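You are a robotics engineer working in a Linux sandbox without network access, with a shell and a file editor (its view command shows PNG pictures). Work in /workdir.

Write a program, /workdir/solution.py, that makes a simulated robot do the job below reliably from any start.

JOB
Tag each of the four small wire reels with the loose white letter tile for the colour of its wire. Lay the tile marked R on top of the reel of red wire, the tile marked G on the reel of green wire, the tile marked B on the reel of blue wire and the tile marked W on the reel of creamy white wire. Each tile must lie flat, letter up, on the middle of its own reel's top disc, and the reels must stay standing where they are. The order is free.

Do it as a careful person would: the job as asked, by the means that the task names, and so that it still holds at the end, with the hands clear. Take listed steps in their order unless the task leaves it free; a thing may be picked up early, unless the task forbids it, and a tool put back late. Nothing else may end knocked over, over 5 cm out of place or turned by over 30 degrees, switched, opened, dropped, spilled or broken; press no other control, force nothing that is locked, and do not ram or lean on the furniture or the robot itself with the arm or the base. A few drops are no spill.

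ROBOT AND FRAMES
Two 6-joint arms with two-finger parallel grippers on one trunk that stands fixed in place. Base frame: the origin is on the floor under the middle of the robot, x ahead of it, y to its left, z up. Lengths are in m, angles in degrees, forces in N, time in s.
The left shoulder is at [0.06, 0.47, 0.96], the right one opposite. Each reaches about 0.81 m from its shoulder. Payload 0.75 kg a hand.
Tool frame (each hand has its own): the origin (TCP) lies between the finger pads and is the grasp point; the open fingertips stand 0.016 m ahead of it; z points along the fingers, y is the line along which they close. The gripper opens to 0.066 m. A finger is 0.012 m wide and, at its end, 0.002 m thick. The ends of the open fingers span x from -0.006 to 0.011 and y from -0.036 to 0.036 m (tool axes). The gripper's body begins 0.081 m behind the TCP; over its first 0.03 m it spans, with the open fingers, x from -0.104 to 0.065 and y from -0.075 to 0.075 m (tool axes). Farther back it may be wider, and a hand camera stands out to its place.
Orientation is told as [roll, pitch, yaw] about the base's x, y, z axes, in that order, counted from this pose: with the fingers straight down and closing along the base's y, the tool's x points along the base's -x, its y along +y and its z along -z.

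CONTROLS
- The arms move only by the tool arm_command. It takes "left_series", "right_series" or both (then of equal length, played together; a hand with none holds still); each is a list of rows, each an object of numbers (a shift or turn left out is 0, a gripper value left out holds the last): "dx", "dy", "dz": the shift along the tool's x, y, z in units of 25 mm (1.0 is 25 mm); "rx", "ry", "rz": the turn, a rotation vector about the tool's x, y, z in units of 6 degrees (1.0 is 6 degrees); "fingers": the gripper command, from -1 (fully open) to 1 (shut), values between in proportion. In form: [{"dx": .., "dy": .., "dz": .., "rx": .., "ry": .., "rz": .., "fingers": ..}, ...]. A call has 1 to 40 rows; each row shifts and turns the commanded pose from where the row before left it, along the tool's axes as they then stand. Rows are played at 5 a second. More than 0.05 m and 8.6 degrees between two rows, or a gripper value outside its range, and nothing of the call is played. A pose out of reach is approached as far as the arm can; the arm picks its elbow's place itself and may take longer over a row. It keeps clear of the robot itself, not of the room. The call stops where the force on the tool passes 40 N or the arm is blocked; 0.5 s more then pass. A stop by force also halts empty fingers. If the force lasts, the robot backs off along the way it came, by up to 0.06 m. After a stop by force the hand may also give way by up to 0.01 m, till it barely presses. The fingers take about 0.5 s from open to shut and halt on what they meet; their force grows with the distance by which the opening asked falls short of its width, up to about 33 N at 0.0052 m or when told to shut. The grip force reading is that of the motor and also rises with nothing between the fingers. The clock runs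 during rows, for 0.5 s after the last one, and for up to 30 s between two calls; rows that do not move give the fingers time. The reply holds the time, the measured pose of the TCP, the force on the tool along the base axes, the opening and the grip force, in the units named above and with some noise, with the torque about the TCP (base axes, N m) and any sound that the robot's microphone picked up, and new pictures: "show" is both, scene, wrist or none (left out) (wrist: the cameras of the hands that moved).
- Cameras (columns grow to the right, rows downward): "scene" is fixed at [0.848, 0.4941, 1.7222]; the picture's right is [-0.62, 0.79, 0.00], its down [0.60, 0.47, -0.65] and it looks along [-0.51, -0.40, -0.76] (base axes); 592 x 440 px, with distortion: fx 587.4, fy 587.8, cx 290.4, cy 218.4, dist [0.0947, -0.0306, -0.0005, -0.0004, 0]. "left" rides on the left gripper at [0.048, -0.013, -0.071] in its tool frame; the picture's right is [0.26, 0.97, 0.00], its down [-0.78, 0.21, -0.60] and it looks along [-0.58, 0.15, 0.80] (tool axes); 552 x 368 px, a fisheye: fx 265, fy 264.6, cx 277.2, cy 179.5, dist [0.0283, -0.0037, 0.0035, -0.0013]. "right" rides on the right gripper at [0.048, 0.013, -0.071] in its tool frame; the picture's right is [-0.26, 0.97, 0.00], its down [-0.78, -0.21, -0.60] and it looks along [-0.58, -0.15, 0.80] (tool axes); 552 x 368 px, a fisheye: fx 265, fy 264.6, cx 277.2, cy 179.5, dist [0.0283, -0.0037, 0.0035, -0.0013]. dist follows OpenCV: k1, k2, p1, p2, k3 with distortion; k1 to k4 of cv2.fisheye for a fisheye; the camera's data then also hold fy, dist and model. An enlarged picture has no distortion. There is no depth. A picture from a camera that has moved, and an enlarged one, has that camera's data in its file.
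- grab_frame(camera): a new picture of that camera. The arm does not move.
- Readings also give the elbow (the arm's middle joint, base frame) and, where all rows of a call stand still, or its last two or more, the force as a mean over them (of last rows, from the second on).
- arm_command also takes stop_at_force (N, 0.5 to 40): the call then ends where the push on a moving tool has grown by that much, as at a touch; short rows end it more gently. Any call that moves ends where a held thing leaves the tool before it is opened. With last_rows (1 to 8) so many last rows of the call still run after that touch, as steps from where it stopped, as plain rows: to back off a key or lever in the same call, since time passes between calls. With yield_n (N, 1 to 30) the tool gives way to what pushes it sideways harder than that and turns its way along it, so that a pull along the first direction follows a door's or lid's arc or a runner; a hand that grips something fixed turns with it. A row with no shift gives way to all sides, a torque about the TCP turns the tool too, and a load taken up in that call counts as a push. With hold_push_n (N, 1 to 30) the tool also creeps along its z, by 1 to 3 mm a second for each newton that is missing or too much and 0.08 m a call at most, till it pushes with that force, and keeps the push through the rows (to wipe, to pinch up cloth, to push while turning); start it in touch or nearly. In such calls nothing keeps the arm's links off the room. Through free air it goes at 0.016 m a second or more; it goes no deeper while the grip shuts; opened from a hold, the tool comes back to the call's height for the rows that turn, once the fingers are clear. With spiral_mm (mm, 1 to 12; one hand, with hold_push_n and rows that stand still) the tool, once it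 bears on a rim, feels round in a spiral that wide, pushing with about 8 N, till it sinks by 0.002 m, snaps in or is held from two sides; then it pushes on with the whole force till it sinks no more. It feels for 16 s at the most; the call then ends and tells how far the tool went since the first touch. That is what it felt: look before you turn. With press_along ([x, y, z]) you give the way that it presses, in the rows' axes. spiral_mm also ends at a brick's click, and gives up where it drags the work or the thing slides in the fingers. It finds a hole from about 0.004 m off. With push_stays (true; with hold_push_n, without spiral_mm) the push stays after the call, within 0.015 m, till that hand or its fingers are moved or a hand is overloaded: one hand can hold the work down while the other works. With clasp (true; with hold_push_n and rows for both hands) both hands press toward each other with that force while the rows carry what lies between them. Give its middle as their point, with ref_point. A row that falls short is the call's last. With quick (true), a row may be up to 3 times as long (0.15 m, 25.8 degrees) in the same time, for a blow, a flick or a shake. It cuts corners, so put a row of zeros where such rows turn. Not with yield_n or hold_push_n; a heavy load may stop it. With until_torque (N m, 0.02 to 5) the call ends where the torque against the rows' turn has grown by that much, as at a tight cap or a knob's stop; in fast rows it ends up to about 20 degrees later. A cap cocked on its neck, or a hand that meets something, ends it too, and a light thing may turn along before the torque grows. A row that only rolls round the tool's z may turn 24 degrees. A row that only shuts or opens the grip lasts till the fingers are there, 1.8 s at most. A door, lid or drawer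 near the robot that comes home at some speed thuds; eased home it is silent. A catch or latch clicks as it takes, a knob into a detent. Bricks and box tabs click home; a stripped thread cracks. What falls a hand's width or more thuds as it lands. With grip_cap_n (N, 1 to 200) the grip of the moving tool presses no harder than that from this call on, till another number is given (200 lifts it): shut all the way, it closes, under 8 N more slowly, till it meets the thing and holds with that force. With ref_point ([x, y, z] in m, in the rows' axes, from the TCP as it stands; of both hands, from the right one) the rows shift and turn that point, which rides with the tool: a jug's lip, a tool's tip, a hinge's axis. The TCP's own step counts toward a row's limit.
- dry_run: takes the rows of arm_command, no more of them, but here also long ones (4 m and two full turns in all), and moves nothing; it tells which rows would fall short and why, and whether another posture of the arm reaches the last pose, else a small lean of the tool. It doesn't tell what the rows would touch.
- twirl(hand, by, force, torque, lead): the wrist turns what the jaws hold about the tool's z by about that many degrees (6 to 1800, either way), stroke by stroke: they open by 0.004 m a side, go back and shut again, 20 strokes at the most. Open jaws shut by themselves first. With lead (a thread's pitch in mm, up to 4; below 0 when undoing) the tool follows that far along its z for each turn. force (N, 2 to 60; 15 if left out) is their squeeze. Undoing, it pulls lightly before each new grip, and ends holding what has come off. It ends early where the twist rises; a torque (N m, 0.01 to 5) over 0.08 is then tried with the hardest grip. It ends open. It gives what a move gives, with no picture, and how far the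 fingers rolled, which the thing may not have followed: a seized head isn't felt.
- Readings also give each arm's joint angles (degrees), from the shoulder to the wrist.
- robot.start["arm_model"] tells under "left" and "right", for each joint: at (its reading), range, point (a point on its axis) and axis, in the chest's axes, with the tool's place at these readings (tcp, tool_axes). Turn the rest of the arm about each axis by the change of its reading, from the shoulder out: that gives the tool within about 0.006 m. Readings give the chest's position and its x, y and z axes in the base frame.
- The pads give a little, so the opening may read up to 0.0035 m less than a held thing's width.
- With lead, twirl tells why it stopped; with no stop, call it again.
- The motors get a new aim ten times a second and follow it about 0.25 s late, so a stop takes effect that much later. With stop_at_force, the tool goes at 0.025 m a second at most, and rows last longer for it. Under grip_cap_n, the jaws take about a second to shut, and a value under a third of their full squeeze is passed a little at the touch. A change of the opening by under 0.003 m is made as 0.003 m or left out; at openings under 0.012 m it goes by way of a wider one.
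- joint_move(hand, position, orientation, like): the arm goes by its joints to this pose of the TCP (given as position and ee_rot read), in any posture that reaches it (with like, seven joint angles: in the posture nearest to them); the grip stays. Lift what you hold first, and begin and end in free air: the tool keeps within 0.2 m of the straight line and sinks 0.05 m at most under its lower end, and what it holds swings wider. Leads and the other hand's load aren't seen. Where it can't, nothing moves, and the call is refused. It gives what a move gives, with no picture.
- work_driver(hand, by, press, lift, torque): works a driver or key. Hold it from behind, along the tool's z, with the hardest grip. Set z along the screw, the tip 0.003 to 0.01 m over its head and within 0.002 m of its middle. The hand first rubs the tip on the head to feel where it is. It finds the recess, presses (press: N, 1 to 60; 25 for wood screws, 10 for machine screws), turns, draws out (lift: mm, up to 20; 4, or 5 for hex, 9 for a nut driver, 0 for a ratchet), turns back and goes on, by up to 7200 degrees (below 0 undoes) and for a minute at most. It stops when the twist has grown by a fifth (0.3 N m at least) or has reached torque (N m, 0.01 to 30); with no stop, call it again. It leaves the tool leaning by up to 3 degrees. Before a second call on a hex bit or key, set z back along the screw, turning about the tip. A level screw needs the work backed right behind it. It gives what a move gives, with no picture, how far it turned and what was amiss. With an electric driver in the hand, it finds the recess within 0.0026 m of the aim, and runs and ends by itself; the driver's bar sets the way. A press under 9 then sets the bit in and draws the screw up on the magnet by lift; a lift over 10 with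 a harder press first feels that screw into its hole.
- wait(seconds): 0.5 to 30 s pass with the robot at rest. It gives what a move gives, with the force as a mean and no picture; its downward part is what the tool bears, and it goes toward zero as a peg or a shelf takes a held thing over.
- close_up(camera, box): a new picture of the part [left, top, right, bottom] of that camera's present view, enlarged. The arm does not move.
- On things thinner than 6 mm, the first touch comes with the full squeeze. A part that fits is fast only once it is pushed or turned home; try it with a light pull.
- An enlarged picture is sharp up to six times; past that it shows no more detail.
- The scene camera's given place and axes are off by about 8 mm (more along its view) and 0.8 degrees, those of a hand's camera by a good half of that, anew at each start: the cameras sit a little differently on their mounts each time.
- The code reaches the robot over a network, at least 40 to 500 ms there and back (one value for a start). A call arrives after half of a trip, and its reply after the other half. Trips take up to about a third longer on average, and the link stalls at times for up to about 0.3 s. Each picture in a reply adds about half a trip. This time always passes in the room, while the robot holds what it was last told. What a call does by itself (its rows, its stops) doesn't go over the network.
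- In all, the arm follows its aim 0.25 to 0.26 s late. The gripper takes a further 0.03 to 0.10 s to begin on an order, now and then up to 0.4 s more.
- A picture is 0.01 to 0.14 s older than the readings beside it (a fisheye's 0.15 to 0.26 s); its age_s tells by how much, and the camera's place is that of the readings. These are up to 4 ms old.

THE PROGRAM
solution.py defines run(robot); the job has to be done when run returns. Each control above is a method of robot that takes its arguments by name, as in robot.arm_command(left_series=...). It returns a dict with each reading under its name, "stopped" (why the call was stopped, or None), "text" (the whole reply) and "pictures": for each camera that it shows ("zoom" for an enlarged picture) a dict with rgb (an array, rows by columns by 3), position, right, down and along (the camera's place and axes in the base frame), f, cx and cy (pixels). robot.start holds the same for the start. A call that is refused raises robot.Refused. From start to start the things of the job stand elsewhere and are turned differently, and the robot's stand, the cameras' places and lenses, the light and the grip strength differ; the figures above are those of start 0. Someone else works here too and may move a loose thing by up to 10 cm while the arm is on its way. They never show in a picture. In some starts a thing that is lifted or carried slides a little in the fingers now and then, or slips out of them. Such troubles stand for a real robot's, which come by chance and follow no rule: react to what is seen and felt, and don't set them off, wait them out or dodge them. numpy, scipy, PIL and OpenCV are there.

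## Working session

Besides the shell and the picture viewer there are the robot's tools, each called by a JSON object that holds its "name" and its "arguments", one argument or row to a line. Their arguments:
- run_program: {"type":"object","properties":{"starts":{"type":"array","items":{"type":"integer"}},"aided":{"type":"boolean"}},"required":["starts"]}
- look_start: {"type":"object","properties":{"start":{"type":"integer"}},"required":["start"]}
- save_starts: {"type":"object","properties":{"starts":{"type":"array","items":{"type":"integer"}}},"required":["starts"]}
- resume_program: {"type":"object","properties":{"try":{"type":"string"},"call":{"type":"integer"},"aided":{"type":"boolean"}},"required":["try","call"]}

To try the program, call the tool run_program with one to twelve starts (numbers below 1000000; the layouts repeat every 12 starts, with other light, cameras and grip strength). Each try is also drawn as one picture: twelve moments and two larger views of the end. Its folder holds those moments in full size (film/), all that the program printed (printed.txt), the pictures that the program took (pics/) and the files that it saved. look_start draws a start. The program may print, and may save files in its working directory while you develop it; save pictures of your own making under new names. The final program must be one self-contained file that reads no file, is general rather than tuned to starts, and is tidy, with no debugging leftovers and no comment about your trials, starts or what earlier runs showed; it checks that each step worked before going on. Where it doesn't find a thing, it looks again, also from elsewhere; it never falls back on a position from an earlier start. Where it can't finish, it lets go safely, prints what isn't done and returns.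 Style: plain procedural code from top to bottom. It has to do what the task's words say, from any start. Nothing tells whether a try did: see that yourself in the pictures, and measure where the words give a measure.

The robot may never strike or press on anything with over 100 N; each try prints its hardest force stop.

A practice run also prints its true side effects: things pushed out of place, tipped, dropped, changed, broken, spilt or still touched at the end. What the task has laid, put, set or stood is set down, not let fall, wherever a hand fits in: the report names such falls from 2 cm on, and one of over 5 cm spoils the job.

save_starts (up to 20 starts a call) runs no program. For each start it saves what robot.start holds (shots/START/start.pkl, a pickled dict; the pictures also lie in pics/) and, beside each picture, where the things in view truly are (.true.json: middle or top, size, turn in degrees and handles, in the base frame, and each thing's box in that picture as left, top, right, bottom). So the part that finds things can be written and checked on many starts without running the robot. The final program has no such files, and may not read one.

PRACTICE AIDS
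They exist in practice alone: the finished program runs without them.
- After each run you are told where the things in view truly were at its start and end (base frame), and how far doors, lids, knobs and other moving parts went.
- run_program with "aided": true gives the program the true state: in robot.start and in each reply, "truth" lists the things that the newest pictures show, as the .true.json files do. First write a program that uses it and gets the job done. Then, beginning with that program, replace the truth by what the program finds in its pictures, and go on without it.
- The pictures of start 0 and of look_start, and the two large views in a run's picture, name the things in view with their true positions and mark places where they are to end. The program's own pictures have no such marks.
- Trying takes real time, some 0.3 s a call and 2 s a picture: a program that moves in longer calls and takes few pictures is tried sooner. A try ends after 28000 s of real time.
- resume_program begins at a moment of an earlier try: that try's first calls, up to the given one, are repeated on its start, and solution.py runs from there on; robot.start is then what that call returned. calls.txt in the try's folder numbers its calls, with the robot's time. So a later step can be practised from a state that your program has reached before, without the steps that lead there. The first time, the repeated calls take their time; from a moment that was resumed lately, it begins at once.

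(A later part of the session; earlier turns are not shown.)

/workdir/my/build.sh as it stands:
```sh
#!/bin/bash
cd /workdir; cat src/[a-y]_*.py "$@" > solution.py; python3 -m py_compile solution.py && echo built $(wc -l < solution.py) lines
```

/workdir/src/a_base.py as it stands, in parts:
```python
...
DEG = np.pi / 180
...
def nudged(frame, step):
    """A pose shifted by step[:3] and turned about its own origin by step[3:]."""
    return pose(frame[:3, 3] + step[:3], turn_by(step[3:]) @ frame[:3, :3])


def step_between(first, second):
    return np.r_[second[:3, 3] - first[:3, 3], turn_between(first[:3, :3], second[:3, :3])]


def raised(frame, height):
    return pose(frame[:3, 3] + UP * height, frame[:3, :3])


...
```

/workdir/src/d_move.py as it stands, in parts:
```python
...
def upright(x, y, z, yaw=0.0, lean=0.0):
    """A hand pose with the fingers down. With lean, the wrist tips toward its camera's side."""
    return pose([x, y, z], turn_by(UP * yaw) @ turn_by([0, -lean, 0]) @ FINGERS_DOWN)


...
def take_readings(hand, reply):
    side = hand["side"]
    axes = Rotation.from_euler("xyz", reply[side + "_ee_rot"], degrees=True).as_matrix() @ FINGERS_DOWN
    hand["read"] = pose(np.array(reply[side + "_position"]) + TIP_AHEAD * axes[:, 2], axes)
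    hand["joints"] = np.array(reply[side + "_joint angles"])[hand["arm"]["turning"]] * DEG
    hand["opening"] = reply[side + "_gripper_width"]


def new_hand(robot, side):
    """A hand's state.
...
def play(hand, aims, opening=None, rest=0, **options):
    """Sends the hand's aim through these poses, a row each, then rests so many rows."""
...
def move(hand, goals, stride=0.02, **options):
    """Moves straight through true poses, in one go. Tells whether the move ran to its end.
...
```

{"name": "run_program", "arguments": {
  "starts": [2,4,10,11],
  "aided": true
}}

```text
start 2: the program ran to its end; ended at 70 s after 37 calls; force stops 0; side effects: none; picture: runs/009_start2/film.png
truly, at the start (base frame, m): letter tile middle [0.43, -0.12, 0.721], turned -90.0 degrees; wire reel middle [0.483, -0.205, 0.741], turned 175.0 degrees; letter tile middle [0.425, 0.01, 0.721], turned -90.0 degrees; wire reel middle [0.447, -0.05, 0.741], turned -67.0 degrees; letter tile middle [0.425, 0.065, 0.721], turned -90.0 degrees; wire reel middle [0.46, 0.12, 0.741], turned -90.0 degrees; letter tile middle [0.446, 0.194, 0.721], turned 38.0 degrees; wire reel middle [0.429, 0.293, 0.741], turned -69.0 degrees; letter tile middle [0.481, -0.303, 0.897], turned -90.0 degrees; letter tile middle [0.481, -0.303, 0.828], turned -90.0 degrees; piano great e key middle [0.597, 0.201, 0.819], turned to -0.0 degrees (shut 0.0, open 3.0); piano great f key middle [0.596, 0.182, 0.819], turned to -0.0 degrees (shut 0.0, open 3.0); piano great d key middle [0.599, 0.227, 0.819], turned to -0.0 degrees (shut 0.0, open 3.0); piano great c key middle [0.597, 0.253, 0.819], turned to -0.0 degrees (shut 0.0, open 3.0); letter tile middle [0.481, -0.337, 0.897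], turned -90.0 degrees; piano great g key middle [0.597, 0.157, 0.819], turned to -0.0 degrees (shut 0.0, open 3.0)
truly, at the end (base frame, m): letter tile middle [0.43, -0.12, 0.721], turned -90.0 degrees; wire reel middle [0.483, -0.205, 0.741], turned 175.0 degrees; letter tile middle [0.425, 0.01, 0.721], turned -90.0 degrees; wire reel middle [0.447, -0.05, 0.741], turned -67.0 degrees; letter tile middle [0.425, 0.065, 0.721], turned -90.0 degrees; wire reel middle [0.46, 0.12, 0.741], turned -90.0 degrees; letter tile middle [0.446, 0.194, 0.721], turned 38.0 degrees; wire reel middle [0.429, 0.293, 0.741], turned -69.0 degrees; letter tile middle [0.481, -0.37, 0.897], turned -90.0 degrees; letter tile middle [0.481, -0.337, 0.897], turned -90.0 degrees; letter tile middle [0.481, -0.404, 0.897], turned -90.0 degrees; letter tile middle [0.481, -0.303, 0.897], turned -90.0 degrees; letter tile middle [0.481, -0.437, 0.897], turned -90.0 degrees; guitar high e tuning peg middle [0.31, 0.658, 0.972], turned to -0.0 degrees (shut -1080.0, open 1080.0); letter tile middle [0.481, -0.37, 0.828], turned -90.0 degrees; letter tile middle [0.481, -0.337, 0.828], turned -90.0 degrees
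truly, parts that move: piano great e key turns from 0 (shut) to 3 (open) degrees: -0 at the start, -0 to -0 on the way, -0 at the end; piano great f key turns from 0 (shut) to 3 (open) degrees: -0 at the start, -0 to -0 on the way, -0 at the end; piano great d key turns from 0 (shut) to 3 (open) degrees: -0 at the start, -0 to -0 on the way, -0 at the end; piano great c key turns from 0 (shut) to 3 (open) degrees: -0 at the start, -0 to -0 on the way, -0 at the end; piano great g key turns from 0 (shut) to 3 (open) degrees: -0 at the start, -0 to -0 on the way, -0 at the end; piano middle f key turns from 0 (shut) to 3 (open) degrees: -0 at the start, -0 to -0 on the way, -0 at the end; piano middle g key turns from 0 (shut) to 3 (open) degrees: -0 at the start, -0 to -0 on the way, -0 at the end; piano middle e key turns from 0 (shut) to 3 (open) degrees: -0 at the start, -0 to -0 on the way, -0 at the end
right (0, 0, 0.035) [0.2, 0.1, -2.1, -0.2, 0.5, -0.2]
right (0, 0, 0) [2.9, -0.6, 4.4, 0.1, -0.4, -0.4]
right (0, 0, -0.013) [-1.6, 0.4, 0.4, 0.3, -0.3, 0.3]
right (0, 0, -0.021) [-1.6, -1.1, -2.4, -0.4, 0.3, 0.1]
right (0, 0, -0.022) [1.1, -0.1, 0.1, 0.0, -0.0, -0.1]
right (0, 0, -0.022) [1.9, 1.3, 0.4, 0.3, -0.1, -0.1]
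right (0.006, 0, -0.022) [-2.6, -1.3, 0.1, -0.1, -0.2, 0.4]
right (0.006, 0, 0.02) [-1.0, 0.3, -5.7, -0.7, 0.5, -0.1]
right (0.006, 0, 0.025) [0.4, 1.0, 1.0, 0.3, -0.0, -0.1]
right (0.006, 0.02, 0.025) [0.1, -1.4, 5.1, 0.3, -0.3, 0.1]
right (0.016, 0.04, 0.025) [0.1, 0.0, -1.2, 0.1, 0.3, -0.1]
right (0.03, 0.05, 0.025) [-0.6, 0.2, 0.3, -0.3, -0.0, 0.2]
right (0.01, 0.05, 0.025) [1.2, 1.2, -5.6, -0.1, 0.1, -0.0]
right (0.01, 0.05, 0.02) [-0.2, -0.5, 0.6, -0.1, 0.1, -0.0]
right (0.01, 0.05, 0.02) [-0.7, -0.9, -2.3, 0.0, 0.0, 0.0]
right (0.01, 0.05, 0.018) [-0.5, -0.8, 1.2, -0.3, -0.3, -0.1]
right (0.01, 0.05, 0.025) [-1.2, 0.5, -0.7, 0.0, 0.2, 0.0]

start 4: the program ran to its end; ended at 60 s after 37 calls; force stops 0; side effects: none; picture: runs/009_start4/film.png
truly, at the start (base frame, m): letter tile middle [0.33, -0.12, 0.721], turned -90.0 degrees; wire reel middle [0.371, -0.188, 0.741], turned -165.0 degrees; letter tile middle [0.325, 0.01, 0.721], turned -90.0 degrees; wire reel middle [0.347, -0.047, 0.741], turned 74.0 degrees; letter tile middle [0.325, 0.065, 0.721], turned -90.0 degrees; wire reel middle [0.319, 0.123, 0.741], turned 88.0 degrees; letter tile middle [0.338, 0.221, 0.721], turned -114.0 degrees; wire reel middle [0.335, 0.303, 0.741], turned 93.0 degrees; piano contra a key middle [0.497, 0.297, 0.819], turned to -0.0 degrees (shut 0.0, open 3.0); piano contra b key middle [0.496, 0.272, 0.819], turned to -0.0 degrees (shut 0.0, open 3.0); piano contra g key middle [0.497, 0.322, 0.819], turned to -0.0 degrees (shut 0.0, open 3.0); piano contra a sharp key middle [0.533, 0.282, 0.827], turned to -0.0 degrees (shut 0.0, open 3.0); piano contra g sharp key middle [0.533, 0.309, 0.827], turned to -0.0 degrees (shut 0.0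, open 3.0); piano great c key middle [0.497, 0.253, 0.819], turned to -0.0 degrees (shut 0.0, open 3.0); piano contra f sharp key middle [0.533, 0.336, 0.827], turned to -0.0 degrees (shut 0.0, open 3.0); piano contra f key middle [0.496, 0.347, 0.819], turned to -0.0 degrees (shut 0.0, open 3.0)
truly, at the end (base frame, m): letter tile middle [0.33, -0.12, 0.721], turned -90.0 degrees; wire reel middle [0.371, -0.188, 0.741], turned -165.0 degrees; letter tile middle [0.325, 0.01, 0.721], turned -90.0 degrees; wire reel middle [0.347, -0.047, 0.741], turned 74.0 degrees; letter tile middle [0.325, 0.065, 0.721], turned -90.0 degrees; wire reel middle [0.319, 0.123, 0.741], turned 88.0 degrees; letter tile middle [0.338, 0.221, 0.721], turned -114.0 degrees; wire reel middle [0.335, 0.303, 0.741], turned 93.0 degrees; letter tile middle [0.382, -0.37, 0.897], turned -90.0 degrees; letter tile middle [0.382, -0.336, 0.897], turned -90.0 degrees; letter tile middle [0.382, -0.403, 0.897], turned -90.0 degrees; letter tile middle [0.382, -0.303, 0.897], turned -90.0 degrees; letter tile middle [0.382, -0.437, 0.897], turned -90.0 degrees; letter tile middle [0.382, -0.37, 0.828], turned -90.0 degrees; letter tile middle [0.382, -0.336, 0.828], turned -90.0 degrees; letter tile middle [0.382, -0.403, 0.828], turned -90.0 degrees
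truly, parts that move: piano contra a key turns from 0 (shut) to 3 (open) degrees: -0 at the start, -0 to -0 on the way, -0 at the end; piano contra b key turns from 0 (shut) to 3 (open) degrees: -0 at the start, -0 to -0 on the way, -0 at the end; piano contra g key turns from 0 (shut) to 3 (open) degrees: -0 at the start, -0 to -0 on the way, -0 at the end; piano contra a sharp key turns from 0 (shut) to 3 (open) degrees: -0 at the start, -0 to -0 on the way, -0 at the end; piano contra g sharp key turns from 0 (shut) to 3 (open) degrees: -0 at the start, -0 to -0 on the way, -0 at the end; piano great c key turns from 0 (shut) to 3 (open) degrees: -0 at the start, -0 to -0 on the way, -0 at the end; piano contra f sharp key turns from 0 (shut) to 3 (open) degrees: -0 at the start, -0 to -0 on the way, -0 at the end; piano contra f key turns from 0 (shut) to 3 (open) degrees: -0 at the start, -0 to -0 on the way, -0 at the end
right (0, 0, 0.035) [-0.8, 0.8, -5.1, -0.5, 0.4, 0.3]
right (0, 0, 0) [1.8, -0.4, 6.0, 0.6, -0.4, -0.1]
right (0, 0, -0.013) [-0.4, -0.4, -0.1, 0.2, -0.0, -0.2]
right (0, 0, -0.021) [-0.2, -0.0, 0.5, 0.2, 0.1, 0.0]
right (0, 0, -0.022) [-1.0, -0.7, -2.7, -0.5, -0.0, -0.0]
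right (0, 0, -0.022) [-1.6, -0.4, -3.3, -0.3, 0.4, -0.1]
right (0.006, 0, -0.022) [-0.2, 1.7, 2.3, 0.4, -0.3, -0.1]
right (0.006, 0, 0.02) [1.1, -2.5, -3.0, -0.5, 0.3, 0.4]
right (0.006, 0, 0.025) [-0.4, 0.6, 0.2, -0.1, 0.0, -0.1]
right (0.006, 0.02, 0.025) [-0.9, 0.8, 3.7, 0.6, -0.4, -0.1]
right (0.016, 0.04, 0.025) [0.4, -0.3, 0.9, 0.2, -0.1, 0.0]
right (0.03, 0.05, 0.025) [0.5, 0.2, -0.2, -0.3, -0.0, 0.0]
right (0.01, 0.05, 0.025) [1.0, 1.0, -5.2, -0.8, 0.6, -0.1]
right (0.01, 0.05, 0.02) [-0.1, 0.1, 0.1, 0.2, -0.2, -0.1]
right (0.01, 0.05, 0.02) [-0.3, -0.4, 0.1, 0.0, -0.1, 0.1]
right (0.01, 0.05, 0.018) [-0.6, 0.7, 2.2, 0.3, -0.1, 0.2]
right (0.01, 0.05, 0.025) [-1.2, -1.4, -2.3, -0.4, 0.3, -0.1]

start 10: the program ran to its end; ended at 68 s after 37 calls; force stops 0; side effects: none; picture: runs/009_start10/film.png
truly, at the start (base frame, m): letter tile middle [0.368, -0.126, 0.721], turned 90.0 degrees; wire reel middle [0.429, -0.221, 0.741], turned 6.0 degrees; letter tile middle [0.375, 0.01, 0.721], turned -90.0 degrees; wire reel middle [0.391, -0.062, 0.741], turned -58.0 degrees; letter tile middle [0.375, 0.065, 0.721], turned -90.0 degrees; wire reel middle [0.41, 0.12, 0.741], turned -90.0 degrees; letter tile middle [0.437, 0.223, 0.721], turned 68.0 degrees; wire reel middle [0.375, 0.314, 0.741], turned -63.0 degrees; piano great e key middle [0.547, 0.201, 0.819], turned to -0.0 degrees (shut 0.0, open 3.0); piano great f key middle [0.546, 0.182, 0.819], turned to -0.0 degrees (shut 0.0, open 3.0); piano great d key middle [0.549, 0.227, 0.819], turned to -0.0 degrees (shut 0.0, open 3.0); piano great c key middle [0.547, 0.253, 0.819], turned to -0.0 degrees (shut 0.0, open 3.0); piano great g key middle [0.547, 0.157, 0.819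], turned to -0.0 degrees (shut 0.0, open 3.0); piano contra b key middle [0.546, 0.271, 0.819], turned to -0.0 degrees (shut 0.0, open 3.0); piano great a key middle [0.547, 0.132, 0.819], turned to -0.0 degrees (shut 0.0, open 3.0); piano contra a key middle [0.547, 0.297, 0.819], turned to -0.0 degrees (shut 0.0, open 3.0)
truly, at the end (base frame, m): letter tile middle [0.368, -0.126, 0.721], turned 90.0 degrees; wire reel middle [0.429, -0.221, 0.741], turned 6.0 degrees; letter tile middle [0.375, 0.01, 0.721], turned -90.0 degrees; wire reel middle [0.391, -0.062, 0.741], turned -58.0 degrees; letter tile middle [0.375, 0.065, 0.721], turned -90.0 degrees; wire reel middle [0.41, 0.12, 0.741], turned -90.0 degrees; letter tile middle [0.437, 0.223, 0.721], turned 68.0 degrees; wire reel middle [0.375, 0.314, 0.741], turned -63.0 degrees; letter tile middle [0.431, -0.37, 0.897], turned -90.0 degrees; letter tile middle [0.431, -0.337, 0.897], turned -90.0 degrees; letter tile middle [0.431, -0.404, 0.897], turned -90.0 degrees; letter tile middle [0.431, -0.303, 0.897], turned -90.0 degrees; letter tile middle [0.431, -0.437, 0.897], turned -90.0 degrees; letter tile middle [0.431, -0.37, 0.828], turned -90.0 degrees; letter tile middle [0.431, -0.337, 0.828], turned -90.0 degrees; letter tile middle [0.431, -0.404, 0.828], turned -90.0 degrees
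truly, parts that move: piano great e key turns from 0 (shut) to 3 (open) degrees: -0 at the start, -0 to -0 on the way, -0 at the end; piano great f key turns from 0 (shut) to 3 (open) degrees: -0 at the start, -0 to -0 on the way, -0 at the end; piano great d key turns from 0 (shut) to 3 (open) degrees: -0 at the start, -0 to -0 on the way, -0 at the end; piano great c key turns from 0 (shut) to 3 (open) degrees: -0 at the start, -0 to -0 on the way, -0 at the end; piano great g key turns from 0 (shut) to 3 (open) degrees: -0 at the start, -0 to -0 on the way, -0 at the end; piano contra b key turns from 0 (shut) to 3 (open) degrees: -0 at the start, -0 to -0 on the way, -0 at the end; piano great a key turns from 0 (shut) to 3 (open) degrees: -0 at the start, -0 to -0 on the way, -0 at the end; piano contra a key turns from 0 (shut) to 3 (open) degrees: -0 at the start, -0 to -0 on the way, -0 at the end
right (0, 0, 0.035) [-2.0, 0.9, -1.7, 0.0, 0.4, -0.1]
right (0, 0, 0) [1.6, -0.2, 1.4, 0.1, -0.2, 0.0]
right (0, 0, -0.013) [1.3, -0.8, 0.6, 0.1, -0.1, -0.3]
right (0, 0, -0.021) [-1.3, 1.1, 0.3, -0.1, -0.3, 0.1]
right (0, 0, -0.022) [-0.1, -0.7, -1.1, -0.2, 0.2, 0.2]
right (0, 0, -0.022) [-0.4, -0.6, -1.3, -0.1, 0.3, -0.3]
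right (0.006, 0, -0.022) [0.1, -0.9, 1.6, 0.1, -0.1, 0.1]
right (0.006, 0, 0.02) [1.0, 0.6, -3.5, 0.0, 0.1, -0.1]
right (0.006, 0, 0.025) [-0.1, -0.3, -0.9, -0.1, 0.1, 0.2]
right (0.006, 0.02, 0.025) [-0.3, -0.3, 3.7, 0.2, -0.1, 0.0]
right (0.016, 0.04, 0.025) [1.0, 0.4, 1.3, 0.1, -0.3, -0.1]
right (0.03, 0.05, 0.025) [-1.3, 1.9, -0.9, -0.2, 0.1, 0.2]
right (0.01, 0.05, 0.025) [-0.2, -1.2, -4.3, -0.3, 0.4, 0.0]
right (0.01, 0.05, 0.02) [0.6, -0.3, 0.9, 0.1, -0.1, -0.2]
right (0.01, 0.05, 0.02) [0.3, 0.4, 0.6, 0.2, -0.3, 0.0]
right (0.01, 0.05, 0.018) [0.1, 0.3, 2.2, 0.2, -0.2, 0.0]
right (0.01, 0.05, 0.025) [-1.0, 0.7, -0.1, -0.2, 0.4, 0.1]

start 11: the program ran to its end; ended at 61 s after 37 calls; force stops 0; side effects: none; picture: runs/009_start11/film.png
truly, at the start (base frame, m): letter tile middle [0.418, -0.119, 0.721], turned -102.0 degrees; wire reel middle [0.368, -0.246, 0.741], turned -100.0 degrees; letter tile middle [0.375, 0.01, 0.721], turned -90.0 degrees; wire reel middle [0.427, -0.045, 0.741], turned 80.0 degrees; letter tile middle [0.375, 0.065, 0.721], turned -90.0 degrees; wire reel middle [0.41, 0.12, 0.741], turned -90.0 degrees; letter tile middle [0.392, 0.218, 0.721], turned -168.0 degrees; wire reel middle [0.389, 0.317, 0.741], turned 2.0 degrees; piano contra a key middle [0.547, 0.297, 0.819], turned to -0.0 degrees (shut 0.0, open 3.0); piano contra g key middle [0.547, 0.322, 0.819], turned to -0.0 degrees (shut 0.0, open 3.0); piano contra b key middle [0.546, 0.271, 0.819], turned to -0.0 degrees (shut 0.0, open 3.0); piano contra f key middle [0.546, 0.347, 0.819], turned to -0.0 degrees (shut 0.0, open 3.0); piano great c key middle [0.547, 0.253, 0.819], turned to -0.0 degrees (shut 0.0, open 3.0); piano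 contra e key middle [0.547, 0.366, 0.819], turned to -0.0 degrees (shut 0.0, open 3.0); piano contra g sharp key middle [0.583, 0.309, 0.827], turned to -0.0 degrees (shut 0.0, open 3.0); piano contra a sharp key middle [0.583, 0.282, 0.827], turned to -0.0 degrees (shut 0.0, open 3.0)
truly, at the end (base frame, m): letter tile middle [0.418, -0.119, 0.721], turned -102.0 degrees; wire reel middle [0.368, -0.246, 0.741], turned -100.0 degrees; letter tile middle [0.375, 0.01, 0.721], turned -90.0 degrees; wire reel middle [0.427, -0.045, 0.741], turned 80.0 degrees; letter tile middle [0.375, 0.065, 0.721], turned -90.0 degrees; wire reel middle [0.41, 0.12, 0.741], turned -90.0 degrees; letter tile middle [0.392, 0.218, 0.721], turned -168.0 degrees; wire reel middle [0.389, 0.317, 0.741], turned 2.0 degrees; letter tile middle [0.431, -0.37, 0.897], turned -90.0 degrees; letter tile middle [0.431, -0.337, 0.897], turned -90.0 degrees; letter tile middle [0.431, -0.404, 0.897], turned -90.0 degrees; letter tile middle [0.431, -0.303, 0.897], turned -90.0 degrees; letter tile middle [0.431, -0.437, 0.897], turned -90.0 degrees; letter tile middle [0.431, -0.37, 0.828], turned -90.0 degrees; letter tile middle [0.431, -0.337, 0.828], turned -90.0 degrees; letter tile middle [0.431, -0.404, 0.828], turned -90.0 degrees
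truly, parts that move: piano contra a key turns from 0 (shut) to 3 (open) degrees: -0 at the start, -0 to -0 on the way, -0 at the end; piano contra g key turns from 0 (shut) to 3 (open) degrees: -0 at the start, -0 to -0 on the way, -0 at the end; piano contra b key turns from 0 (shut) to 3 (open) degrees: -0 at the start, -0 to -0 on the way, -0 at the end; piano contra f key turns from 0 (shut) to 3 (open) degrees: -0 at the start, -0 to -0 on the way, -0 at the end; piano great c key turns from 0 (shut) to 3 (open) degrees: -0 at the start, -0 to -0 on the way, -0 at the end; piano contra e key turns from 0 (shut) to 3 (open) degrees: -0 at the start, -0 to -0 on the way, -0 at the end; piano contra g sharp key turns from 0 (shut) to 3 (open) degrees: -0 at the start, -0 to -0 on the way, -0 at the end; piano contra a sharp key turns from 0 (shut) to 3 (open) degrees: -0 at the start, -0 to -0 on the way, -0 at the end
right (0, 0, 0.035) [0.4, 1.1, -3.4, 0.0, 0.1, 0.0]
right (0, 0, 0) [-0.2, -0.6, 5.2, 0.6, -0.2, 0.0]
right (0, 0, -0.013) [0.8, -1.2, -1.1, -0.2, 0.0, -0.2]
right (0, 0, -0.021) [-0.3, 1.0, 1.2, 0.2, -0.1, -0.1]
right (0, 0, -0.022) [-0.9, 1.3, -0.0, 0.2, -0.2, 0.2]
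right (0, 0, -0.022) [-0.5, -2.0, -1.6, -0.5, 0.2, 0.3]
right (0.006, 0, -0.022) [-0.2, -0.5, -0.5, -0.2, -0.0, -0.0]
right (0.006, 0, 0.02) [0.1, 0.6, -5.5, -0.3, 0.5, -0.5]
right (0.006, 0, 0.025) [1.1, 1.5, 2.0, 0.6, -0.2, 0.2]
right (0.006, 0.02, 0.025) [-1.0, -1.2, 3.2, 0.1, -0.2, 0.1]
right (0.016, 0.04, 0.025) [0.1, -0.2, -0.6, -0.0, -0.0, -0.2]
right (0.03, 0.05, 0.025) [-0.5, -0.2, 0.2, -0.0, -0.0, 0.1]
right (0.01, 0.05, 0.025) [1.7, 0.1, -5.0, -0.6, 0.4, -0.0]
right (0.01, 0.05, 0.02) [-0.8, 0.3, 0.0, -0.2, 0.1, -0.1]
right (0.01, 0.05, 0.02) [-0.9, 0.3, 0.7, 0.3, -0.2, 0.3]
right (0.01, 0.05, 0.018) [1.7, -0.4, 4.6, 0.4, -0.3, 0.1]
right (0.01, 0.05, 0.025) [-0.6, -0.0, -0.9, -0.1, -0.1, -0.0]
```

```bash
cd /workdir; cat > my/x4.py <<'EOF'

def mm(v): return (np.array(v)*[1e3,1e3,1e3,1/DEG,1/DEG,1/DEG]).round(1).tolist()
def run(robot):
    hand=new_hand(robot,'left'); out=open('o.txt','w')
    g=upright(0.36,0.15,0.87,0,10*DEG)
    move(hand,[raised(g,0.03),g]); 
    def say(t): print(t,mm(step_between(g,hand['read'])),(hand['joints']/DEG).round(1),file=out)
    say('start')
    for k in range(5): take_readings(hand,robot.wait(seconds=1)); say('wait')
    for k in range(6): play(hand,[],rest=1); say('row1')
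    for k in range(4): play(hand,[],rest=8); say('row8')
    for k in range(3): take_readings(hand,robot.wait(seconds=1)); say('wait')
    for k in range(8): play(hand,[nudged(hand['aim'],np.array([0,0,-0.001,0,0,0]))]); say('down1')
    for k in range(3): take_readings(hand,robot.wait(seconds=0.5)); say('wait')
    for k in range(8): play(hand,[nudged(hand['aim'],np.array([0,0,-0.001,0,0,0]))],rest=3); say('down1r')
    for k in range(8): play(hand,[nudged(hand['aim'],np.array([0,0.001,0,0,0,0]))]); say('side1')
    r=robot.grab_frame(camera='left'); print(r.keys(),r['text'][:600],file=out)
    out.close()
EOF
my/build.sh my/x4.py
```

```text
built 764 lines
```

{"name": "run_program", "arguments": {
  "starts": [0],
  "aided": true
}}

```text
start 0: the program ran to its end; ended at 60 s after 47 calls; force stops 0; side effects: none; picture: runs/010_start0/film.png
truly, at the start (base frame, m): letter tile middle [0.38, -0.12, 0.721], turned -90.0 degrees; wire reel middle [0.38, -0.204, 0.741], turned 177.0 degrees; letter tile middle [0.375, 0.01, 0.721], turned -90.0 degrees; wire reel middle [0.392, -0.047, 0.741], turned -167.0 degrees; letter tile middle [0.375, 0.065, 0.721], turned -90.0 degrees; wire reel middle [0.41, 0.12, 0.741], turned -90.0 degrees; letter tile middle [0.389, 0.184, 0.721], turned 134.0 degrees; wire reel middle [0.375, 0.281, 0.741], turned -98.0 degrees; piano middle d key middle [0.549, -0.103, 0.819], turned to -0.0 degrees (shut 0.0, open 3.0); piano middle c key middle [0.547, -0.077, 0.819], turned to -0.0 degrees (shut 0.0, open 3.0); piano middle e key middle [0.547, -0.128, 0.819], turned to -0.0 degrees (shut 0.0, open 3.0); piano small b key middle [0.546, -0.058, 0.819], turned to -0.0 degrees (shut 0.0,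 open 3.0); piano middle f key middle [0.546, -0.147, 0.819], turned to -0.0 degrees (shut 0.0, open 3.0); piano small a key middle [0.547, -0.033, 0.819], turned to -0.0 degrees (shut 0.0, open 3.0); piano middle g key middle [0.547, -0.172, 0.819], turned to -0.0 degrees (shut 0.0, open 3.0); piano small g key middle [0.547, -0.008, 0.819], turned to -0.0 degrees (shut 0.0, open 3.0)
truly, at the end (base frame, m): letter tile middle [0.38, -0.12, 0.721], turned -90.0 degrees; wire reel middle [0.38, -0.204, 0.741], turned 177.0 degrees; letter tile middle [0.375, 0.01, 0.721], turned -90.0 degrees; wire reel middle [0.392, -0.047, 0.741], turned -167.0 degrees; letter tile middle [0.375, 0.065, 0.721], turned -90.0 degrees; wire reel middle [0.41, 0.12, 0.741], turned -90.0 degrees; letter tile middle [0.389, 0.184, 0.721], turned 134.0 degrees; wire reel middle [0.375, 0.281, 0.741], turned -98.0 degrees; piano middle d key middle [0.549, -0.103, 0.819], turned to -0.0 degrees (shut 0.0, open 3.0); piano middle c key middle [0.547, -0.077, 0.819], turned to -0.0 degrees (shut 0.0, open 3.0); piano middle e key middle [0.547, -0.128, 0.819], turned to -0.0 degrees (shut 0.0, open 3.0); piano small b key middle [0.546, -0.058, 0.819], turned to -0.0 degrees (shut 0.0, open 3.0); piano middle f key middle [0.546, -0.147, 0.819], turned to -0.0 degrees (shut 0.0, open 3.0); piano small a key middle [0.547, -0.033, 0.819], turned to -0.0 degrees (shut 0.0, open 3.0); piano middle g key middle [0.547, -0.172, 0.819], turned to -0.0 degrees (shut 0.0, open 3.0); piano small g key middle [0.547, -0.008, 0.819], turned to -0.0 degrees (shut 0.0, open 3.0)
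truly, parts that move: piano middle d key turns from 0 (shut) to 3 (open) degrees: -0 at the start, -0 to -0 on the way, -0 at the end; piano middle c key turns from 0 (shut) to 3 (open) degrees: -0 at the start, -0 to -0 on the way, -0 at the end; piano middle e key turns from 0 (shut) to 3 (open) degrees: -0 at the start, -0 to -0 on the way, -0 at the end; piano small b key turns from 0 (shut) to 3 (open) degrees: -0 at the start, -0 to -0 on the way, -0 at the end; piano middle f key turns from 0 (shut) to 3 (open) degrees: -0 at the start, -0 to -0 on the way, -0 at the end; piano small a key turns from 0 (shut) to 3 (open) degrees: -0 at the start, -0 to -0 on the way, -0 at the end; piano middle g key turns from 0 (shut) to 3 (open) degrees: -0 at the start, -0 to -0 on the way, -0 at the end; piano small g key turns from 0 (shut) to 3 (open) degrees: -0 at the start, -0 to -0 on the way, -0 at the end
```

```bash
cd /workdir; cat runs/010_start0/o.txt
```

```text
start [-0.6, 0.2, -1.6, 0.1, -0.2, 0.0] [ 50.8  18.3 100.7  -9.7  55.   55.9]
wait [-0.9, 0.5, -2.7, 0.3, -0.1, 0.1] [ 50.8  18.4 100.7  -9.7  55.1  55.9]
wait [-1.1, 0.5, -2.9, 0.3, 0.0, 0.1] [ 50.8  18.5 100.7  -9.7  55.1  55.9]
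wait [-1.2, 0.5, -3.1, 0.3, 0.0, 0.1] [ 50.8  18.5 100.7  -9.7  55.1  55.9]
wait [-1.3, 0.5, -3.2, 0.3, -0.0, -0.0] [ 50.8  18.5 100.7  -9.7  55.2  55.9]
wait [-1.2, 0.5, -3.2, 0.4, -0.0, -0.0] [ 50.8  18.5 100.6  -9.6  55.2  55.9]
row1 [-1.3, 0.5, -3.3, 0.4, -0.0, -0.0] [ 50.8  18.6 100.6  -9.6  55.2  55.9]
row1 [-1.3, 0.5, -3.4, 0.4, 0.1, -0.0] [ 50.9  18.6 100.6  -9.6  55.2  55.9]
row1 [-1.4, 0.5, -3.5, 0.4, 0.1, -0.0] [ 50.9  18.6 100.6  -9.6  55.2  55.9]
row1 [-1.4, 0.5, -3.6, 0.4, 0.1, -0.0] [ 50.9  18.6 100.6  -9.6  55.2  55.9]
row1 [-1.5, 0.5, -3.7, 0.4, 0.1, -0.0] [ 50.9  18.6 100.6  -9.6  55.2  55.9]
row1 [-1.9, 0.5, -4.0, 0.5, 0.1, -0.0] [ 50.9  18.6 100.6  -9.6  55.2  55.9]
row8 [-2.0, 0.6, -4.2, 0.5, 0.1, -0.0] [ 50.9  18.7 100.6  -9.6  55.2  55.9]
row8 [-2.2, 0.6, -4.4, 0.5, 0.2, -0.0] [ 50.9  18.7 100.6  -9.6  55.2  55.9]
row8 [-2.0, 0.6, -4.7, 0.5, 0.2, -0.0] [ 50.9  18.7 100.6  -9.6  55.2  55.9]
row8 [-2.1, 0.7, -4.9, 0.6, 0.2, 0.0] [ 50.9  18.7 100.6  -9.6  55.2  55.9]
wait [-2.2, 0.7, -5.0, 0.6, 0.2, 0.0] [ 50.9  18.8 100.6  -9.6  55.3  55.9]
wait [-2.2, 0.7, -5.1, 0.6, 0.2, 0.0] [ 50.9  18.8 100.6  -9.6  55.3  55.9]
wait [-2.2, 0.8, -5.0, 0.6, 0.2, 0.0] [ 50.9  18.8 100.6  -9.6  55.3  55.9]
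down1 [-2.2, 0.8, -5.0, 0.6, 0.3, 0.0] [ 50.9  18.8 100.6  -9.6  55.3  55.9]
down1 [-1.9, 0.4, -5.1, 0.5, 0.2, -0.0] [ 50.9  18.8 100.6  -9.6  55.1  55.9]
down1 [-1.7, 0.0, -5.5, 0.4, 0.1, -0.0] [ 50.9  18.8 100.7  -9.6  55.   55.9]
down1 [-1.7, 0.0, -5.7, 0.4, 0.1, -0.0] [ 50.9  18.8 100.7  -9.6  54.9  55.9]
down1 [-1.6, -0.4, -6.0, 0.3, 0.1, -0.0] [ 50.9  18.9 100.7  -9.6  54.8  56. ]
down1 [-1.6, -0.5, -6.3, 0.3, -0.0, -0.0] [ 50.9  18.9 100.8  -9.6  54.6  56. ]
down1 [-1.5, -0.6, -7.1, 0.2, -0.0, -0.1] [ 50.9  19.  100.8  -9.6  54.4  56. ]
down1 [-1.3, -0.8, -9.1, 0.2, 0.1, -0.1] [ 50.9  19.2 100.9  -9.6  54.2  56. ]
wait [-1.4, -0.6, -9.5, 0.3, 0.1, -0.0] [ 50.9  19.2 101.   -9.6  54.1  56. ]
wait [-1.6, -0.2, -9.9, 0.3, 0.1, -0.0] [ 50.9  19.2 101.   -9.6  54.1  56. ]
wait [-1.6, -0.0, -10.2, 0.3, 0.1, -0.0] [ 50.9  19.2 101.   -9.6  54.1  56. ]
down1r [-1.6, 0.1, -10.8, 0.3, 0.1, 0.1] [ 50.9  19.3 101.1  -9.7  54.   56.1]
down1r [-1.9, 0.4, -11.4, 0.4, 0.2, 0.1] [ 50.9  19.4 101.1  -9.7  53.9  56.1]
down1r [-1.9, 0.2, -12.7, 0.3, 0.1, 0.1] [ 50.8  19.4 101.3  -9.7  53.7  56.1]
down1r [-1.7, 0.2, -13.2, 0.2, 0.1, -0.1] [ 50.8  19.4 101.4  -9.7  53.4  56.1]
down1r [-1.9, 0.6, -15.3, 0.4, 0.2, 0.1] [ 50.8  19.7 101.5  -9.7  53.3  56.3]
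down1r [-2.0, 0.6, -15.6, 0.4, 0.2, 0.1] [ 50.8  19.7 101.5  -9.7  53.3  56.3]
down1r [-1.9, 0.3, -17.2, 0.4, 0.2, 0.1] [ 50.8  19.9 101.5  -9.7  53.2  56.3]
down1r [-1.3, -0.1, -17.7, 0.3, 0.1, -0.0] [ 50.8  20.  101.5  -9.8  52.9  56.3]
side1 [-1.2, 0.3, -18.0, 0.3, 0.2, 0.1] [ 50.8  20.  101.6  -9.8  52.9  56.3]
side1 [-1.6, 2.0, -19.4, 0.5, 0.3, 0.2] [ 50.6  20.  101.8  -9.8  52.8  56.3]
side1 [-2.1, 3.2, -20.6, 0.6, 0.4, 0.2] [ 50.6  20.  102.   -9.8  52.7  56.3]
side1 [-2.3, 4.5, -21.6, 0.7, 0.5, 0.2] [ 50.5  20.  102.3  -9.8  52.6  56.2]
side1 [-2.0, 5.1, -22.0, 0.7, 0.5, 0.2] [ 50.4  20.  102.3  -9.8  52.5  56.1]
side1 [-2.4, 6.6, -23.3, 0.9, 0.6, 0.2] [ 50.4  20.  102.6  -9.8  52.4  56. ]
side1 [-2.3, 7.2, -24.1, 0.9, 0.6, 0.2] [ 50.3  20.  102.8  -9.8  52.3  56. ]
side1 [-2.5, 8.7, -24.8, 1.0, 0.7, 0.2] [ 50.2  20.  102.9  -9.8  52.3  55.9]
dict_keys(['stopped', 'text', 'taken', 'truth', 'pictures']) taken
```

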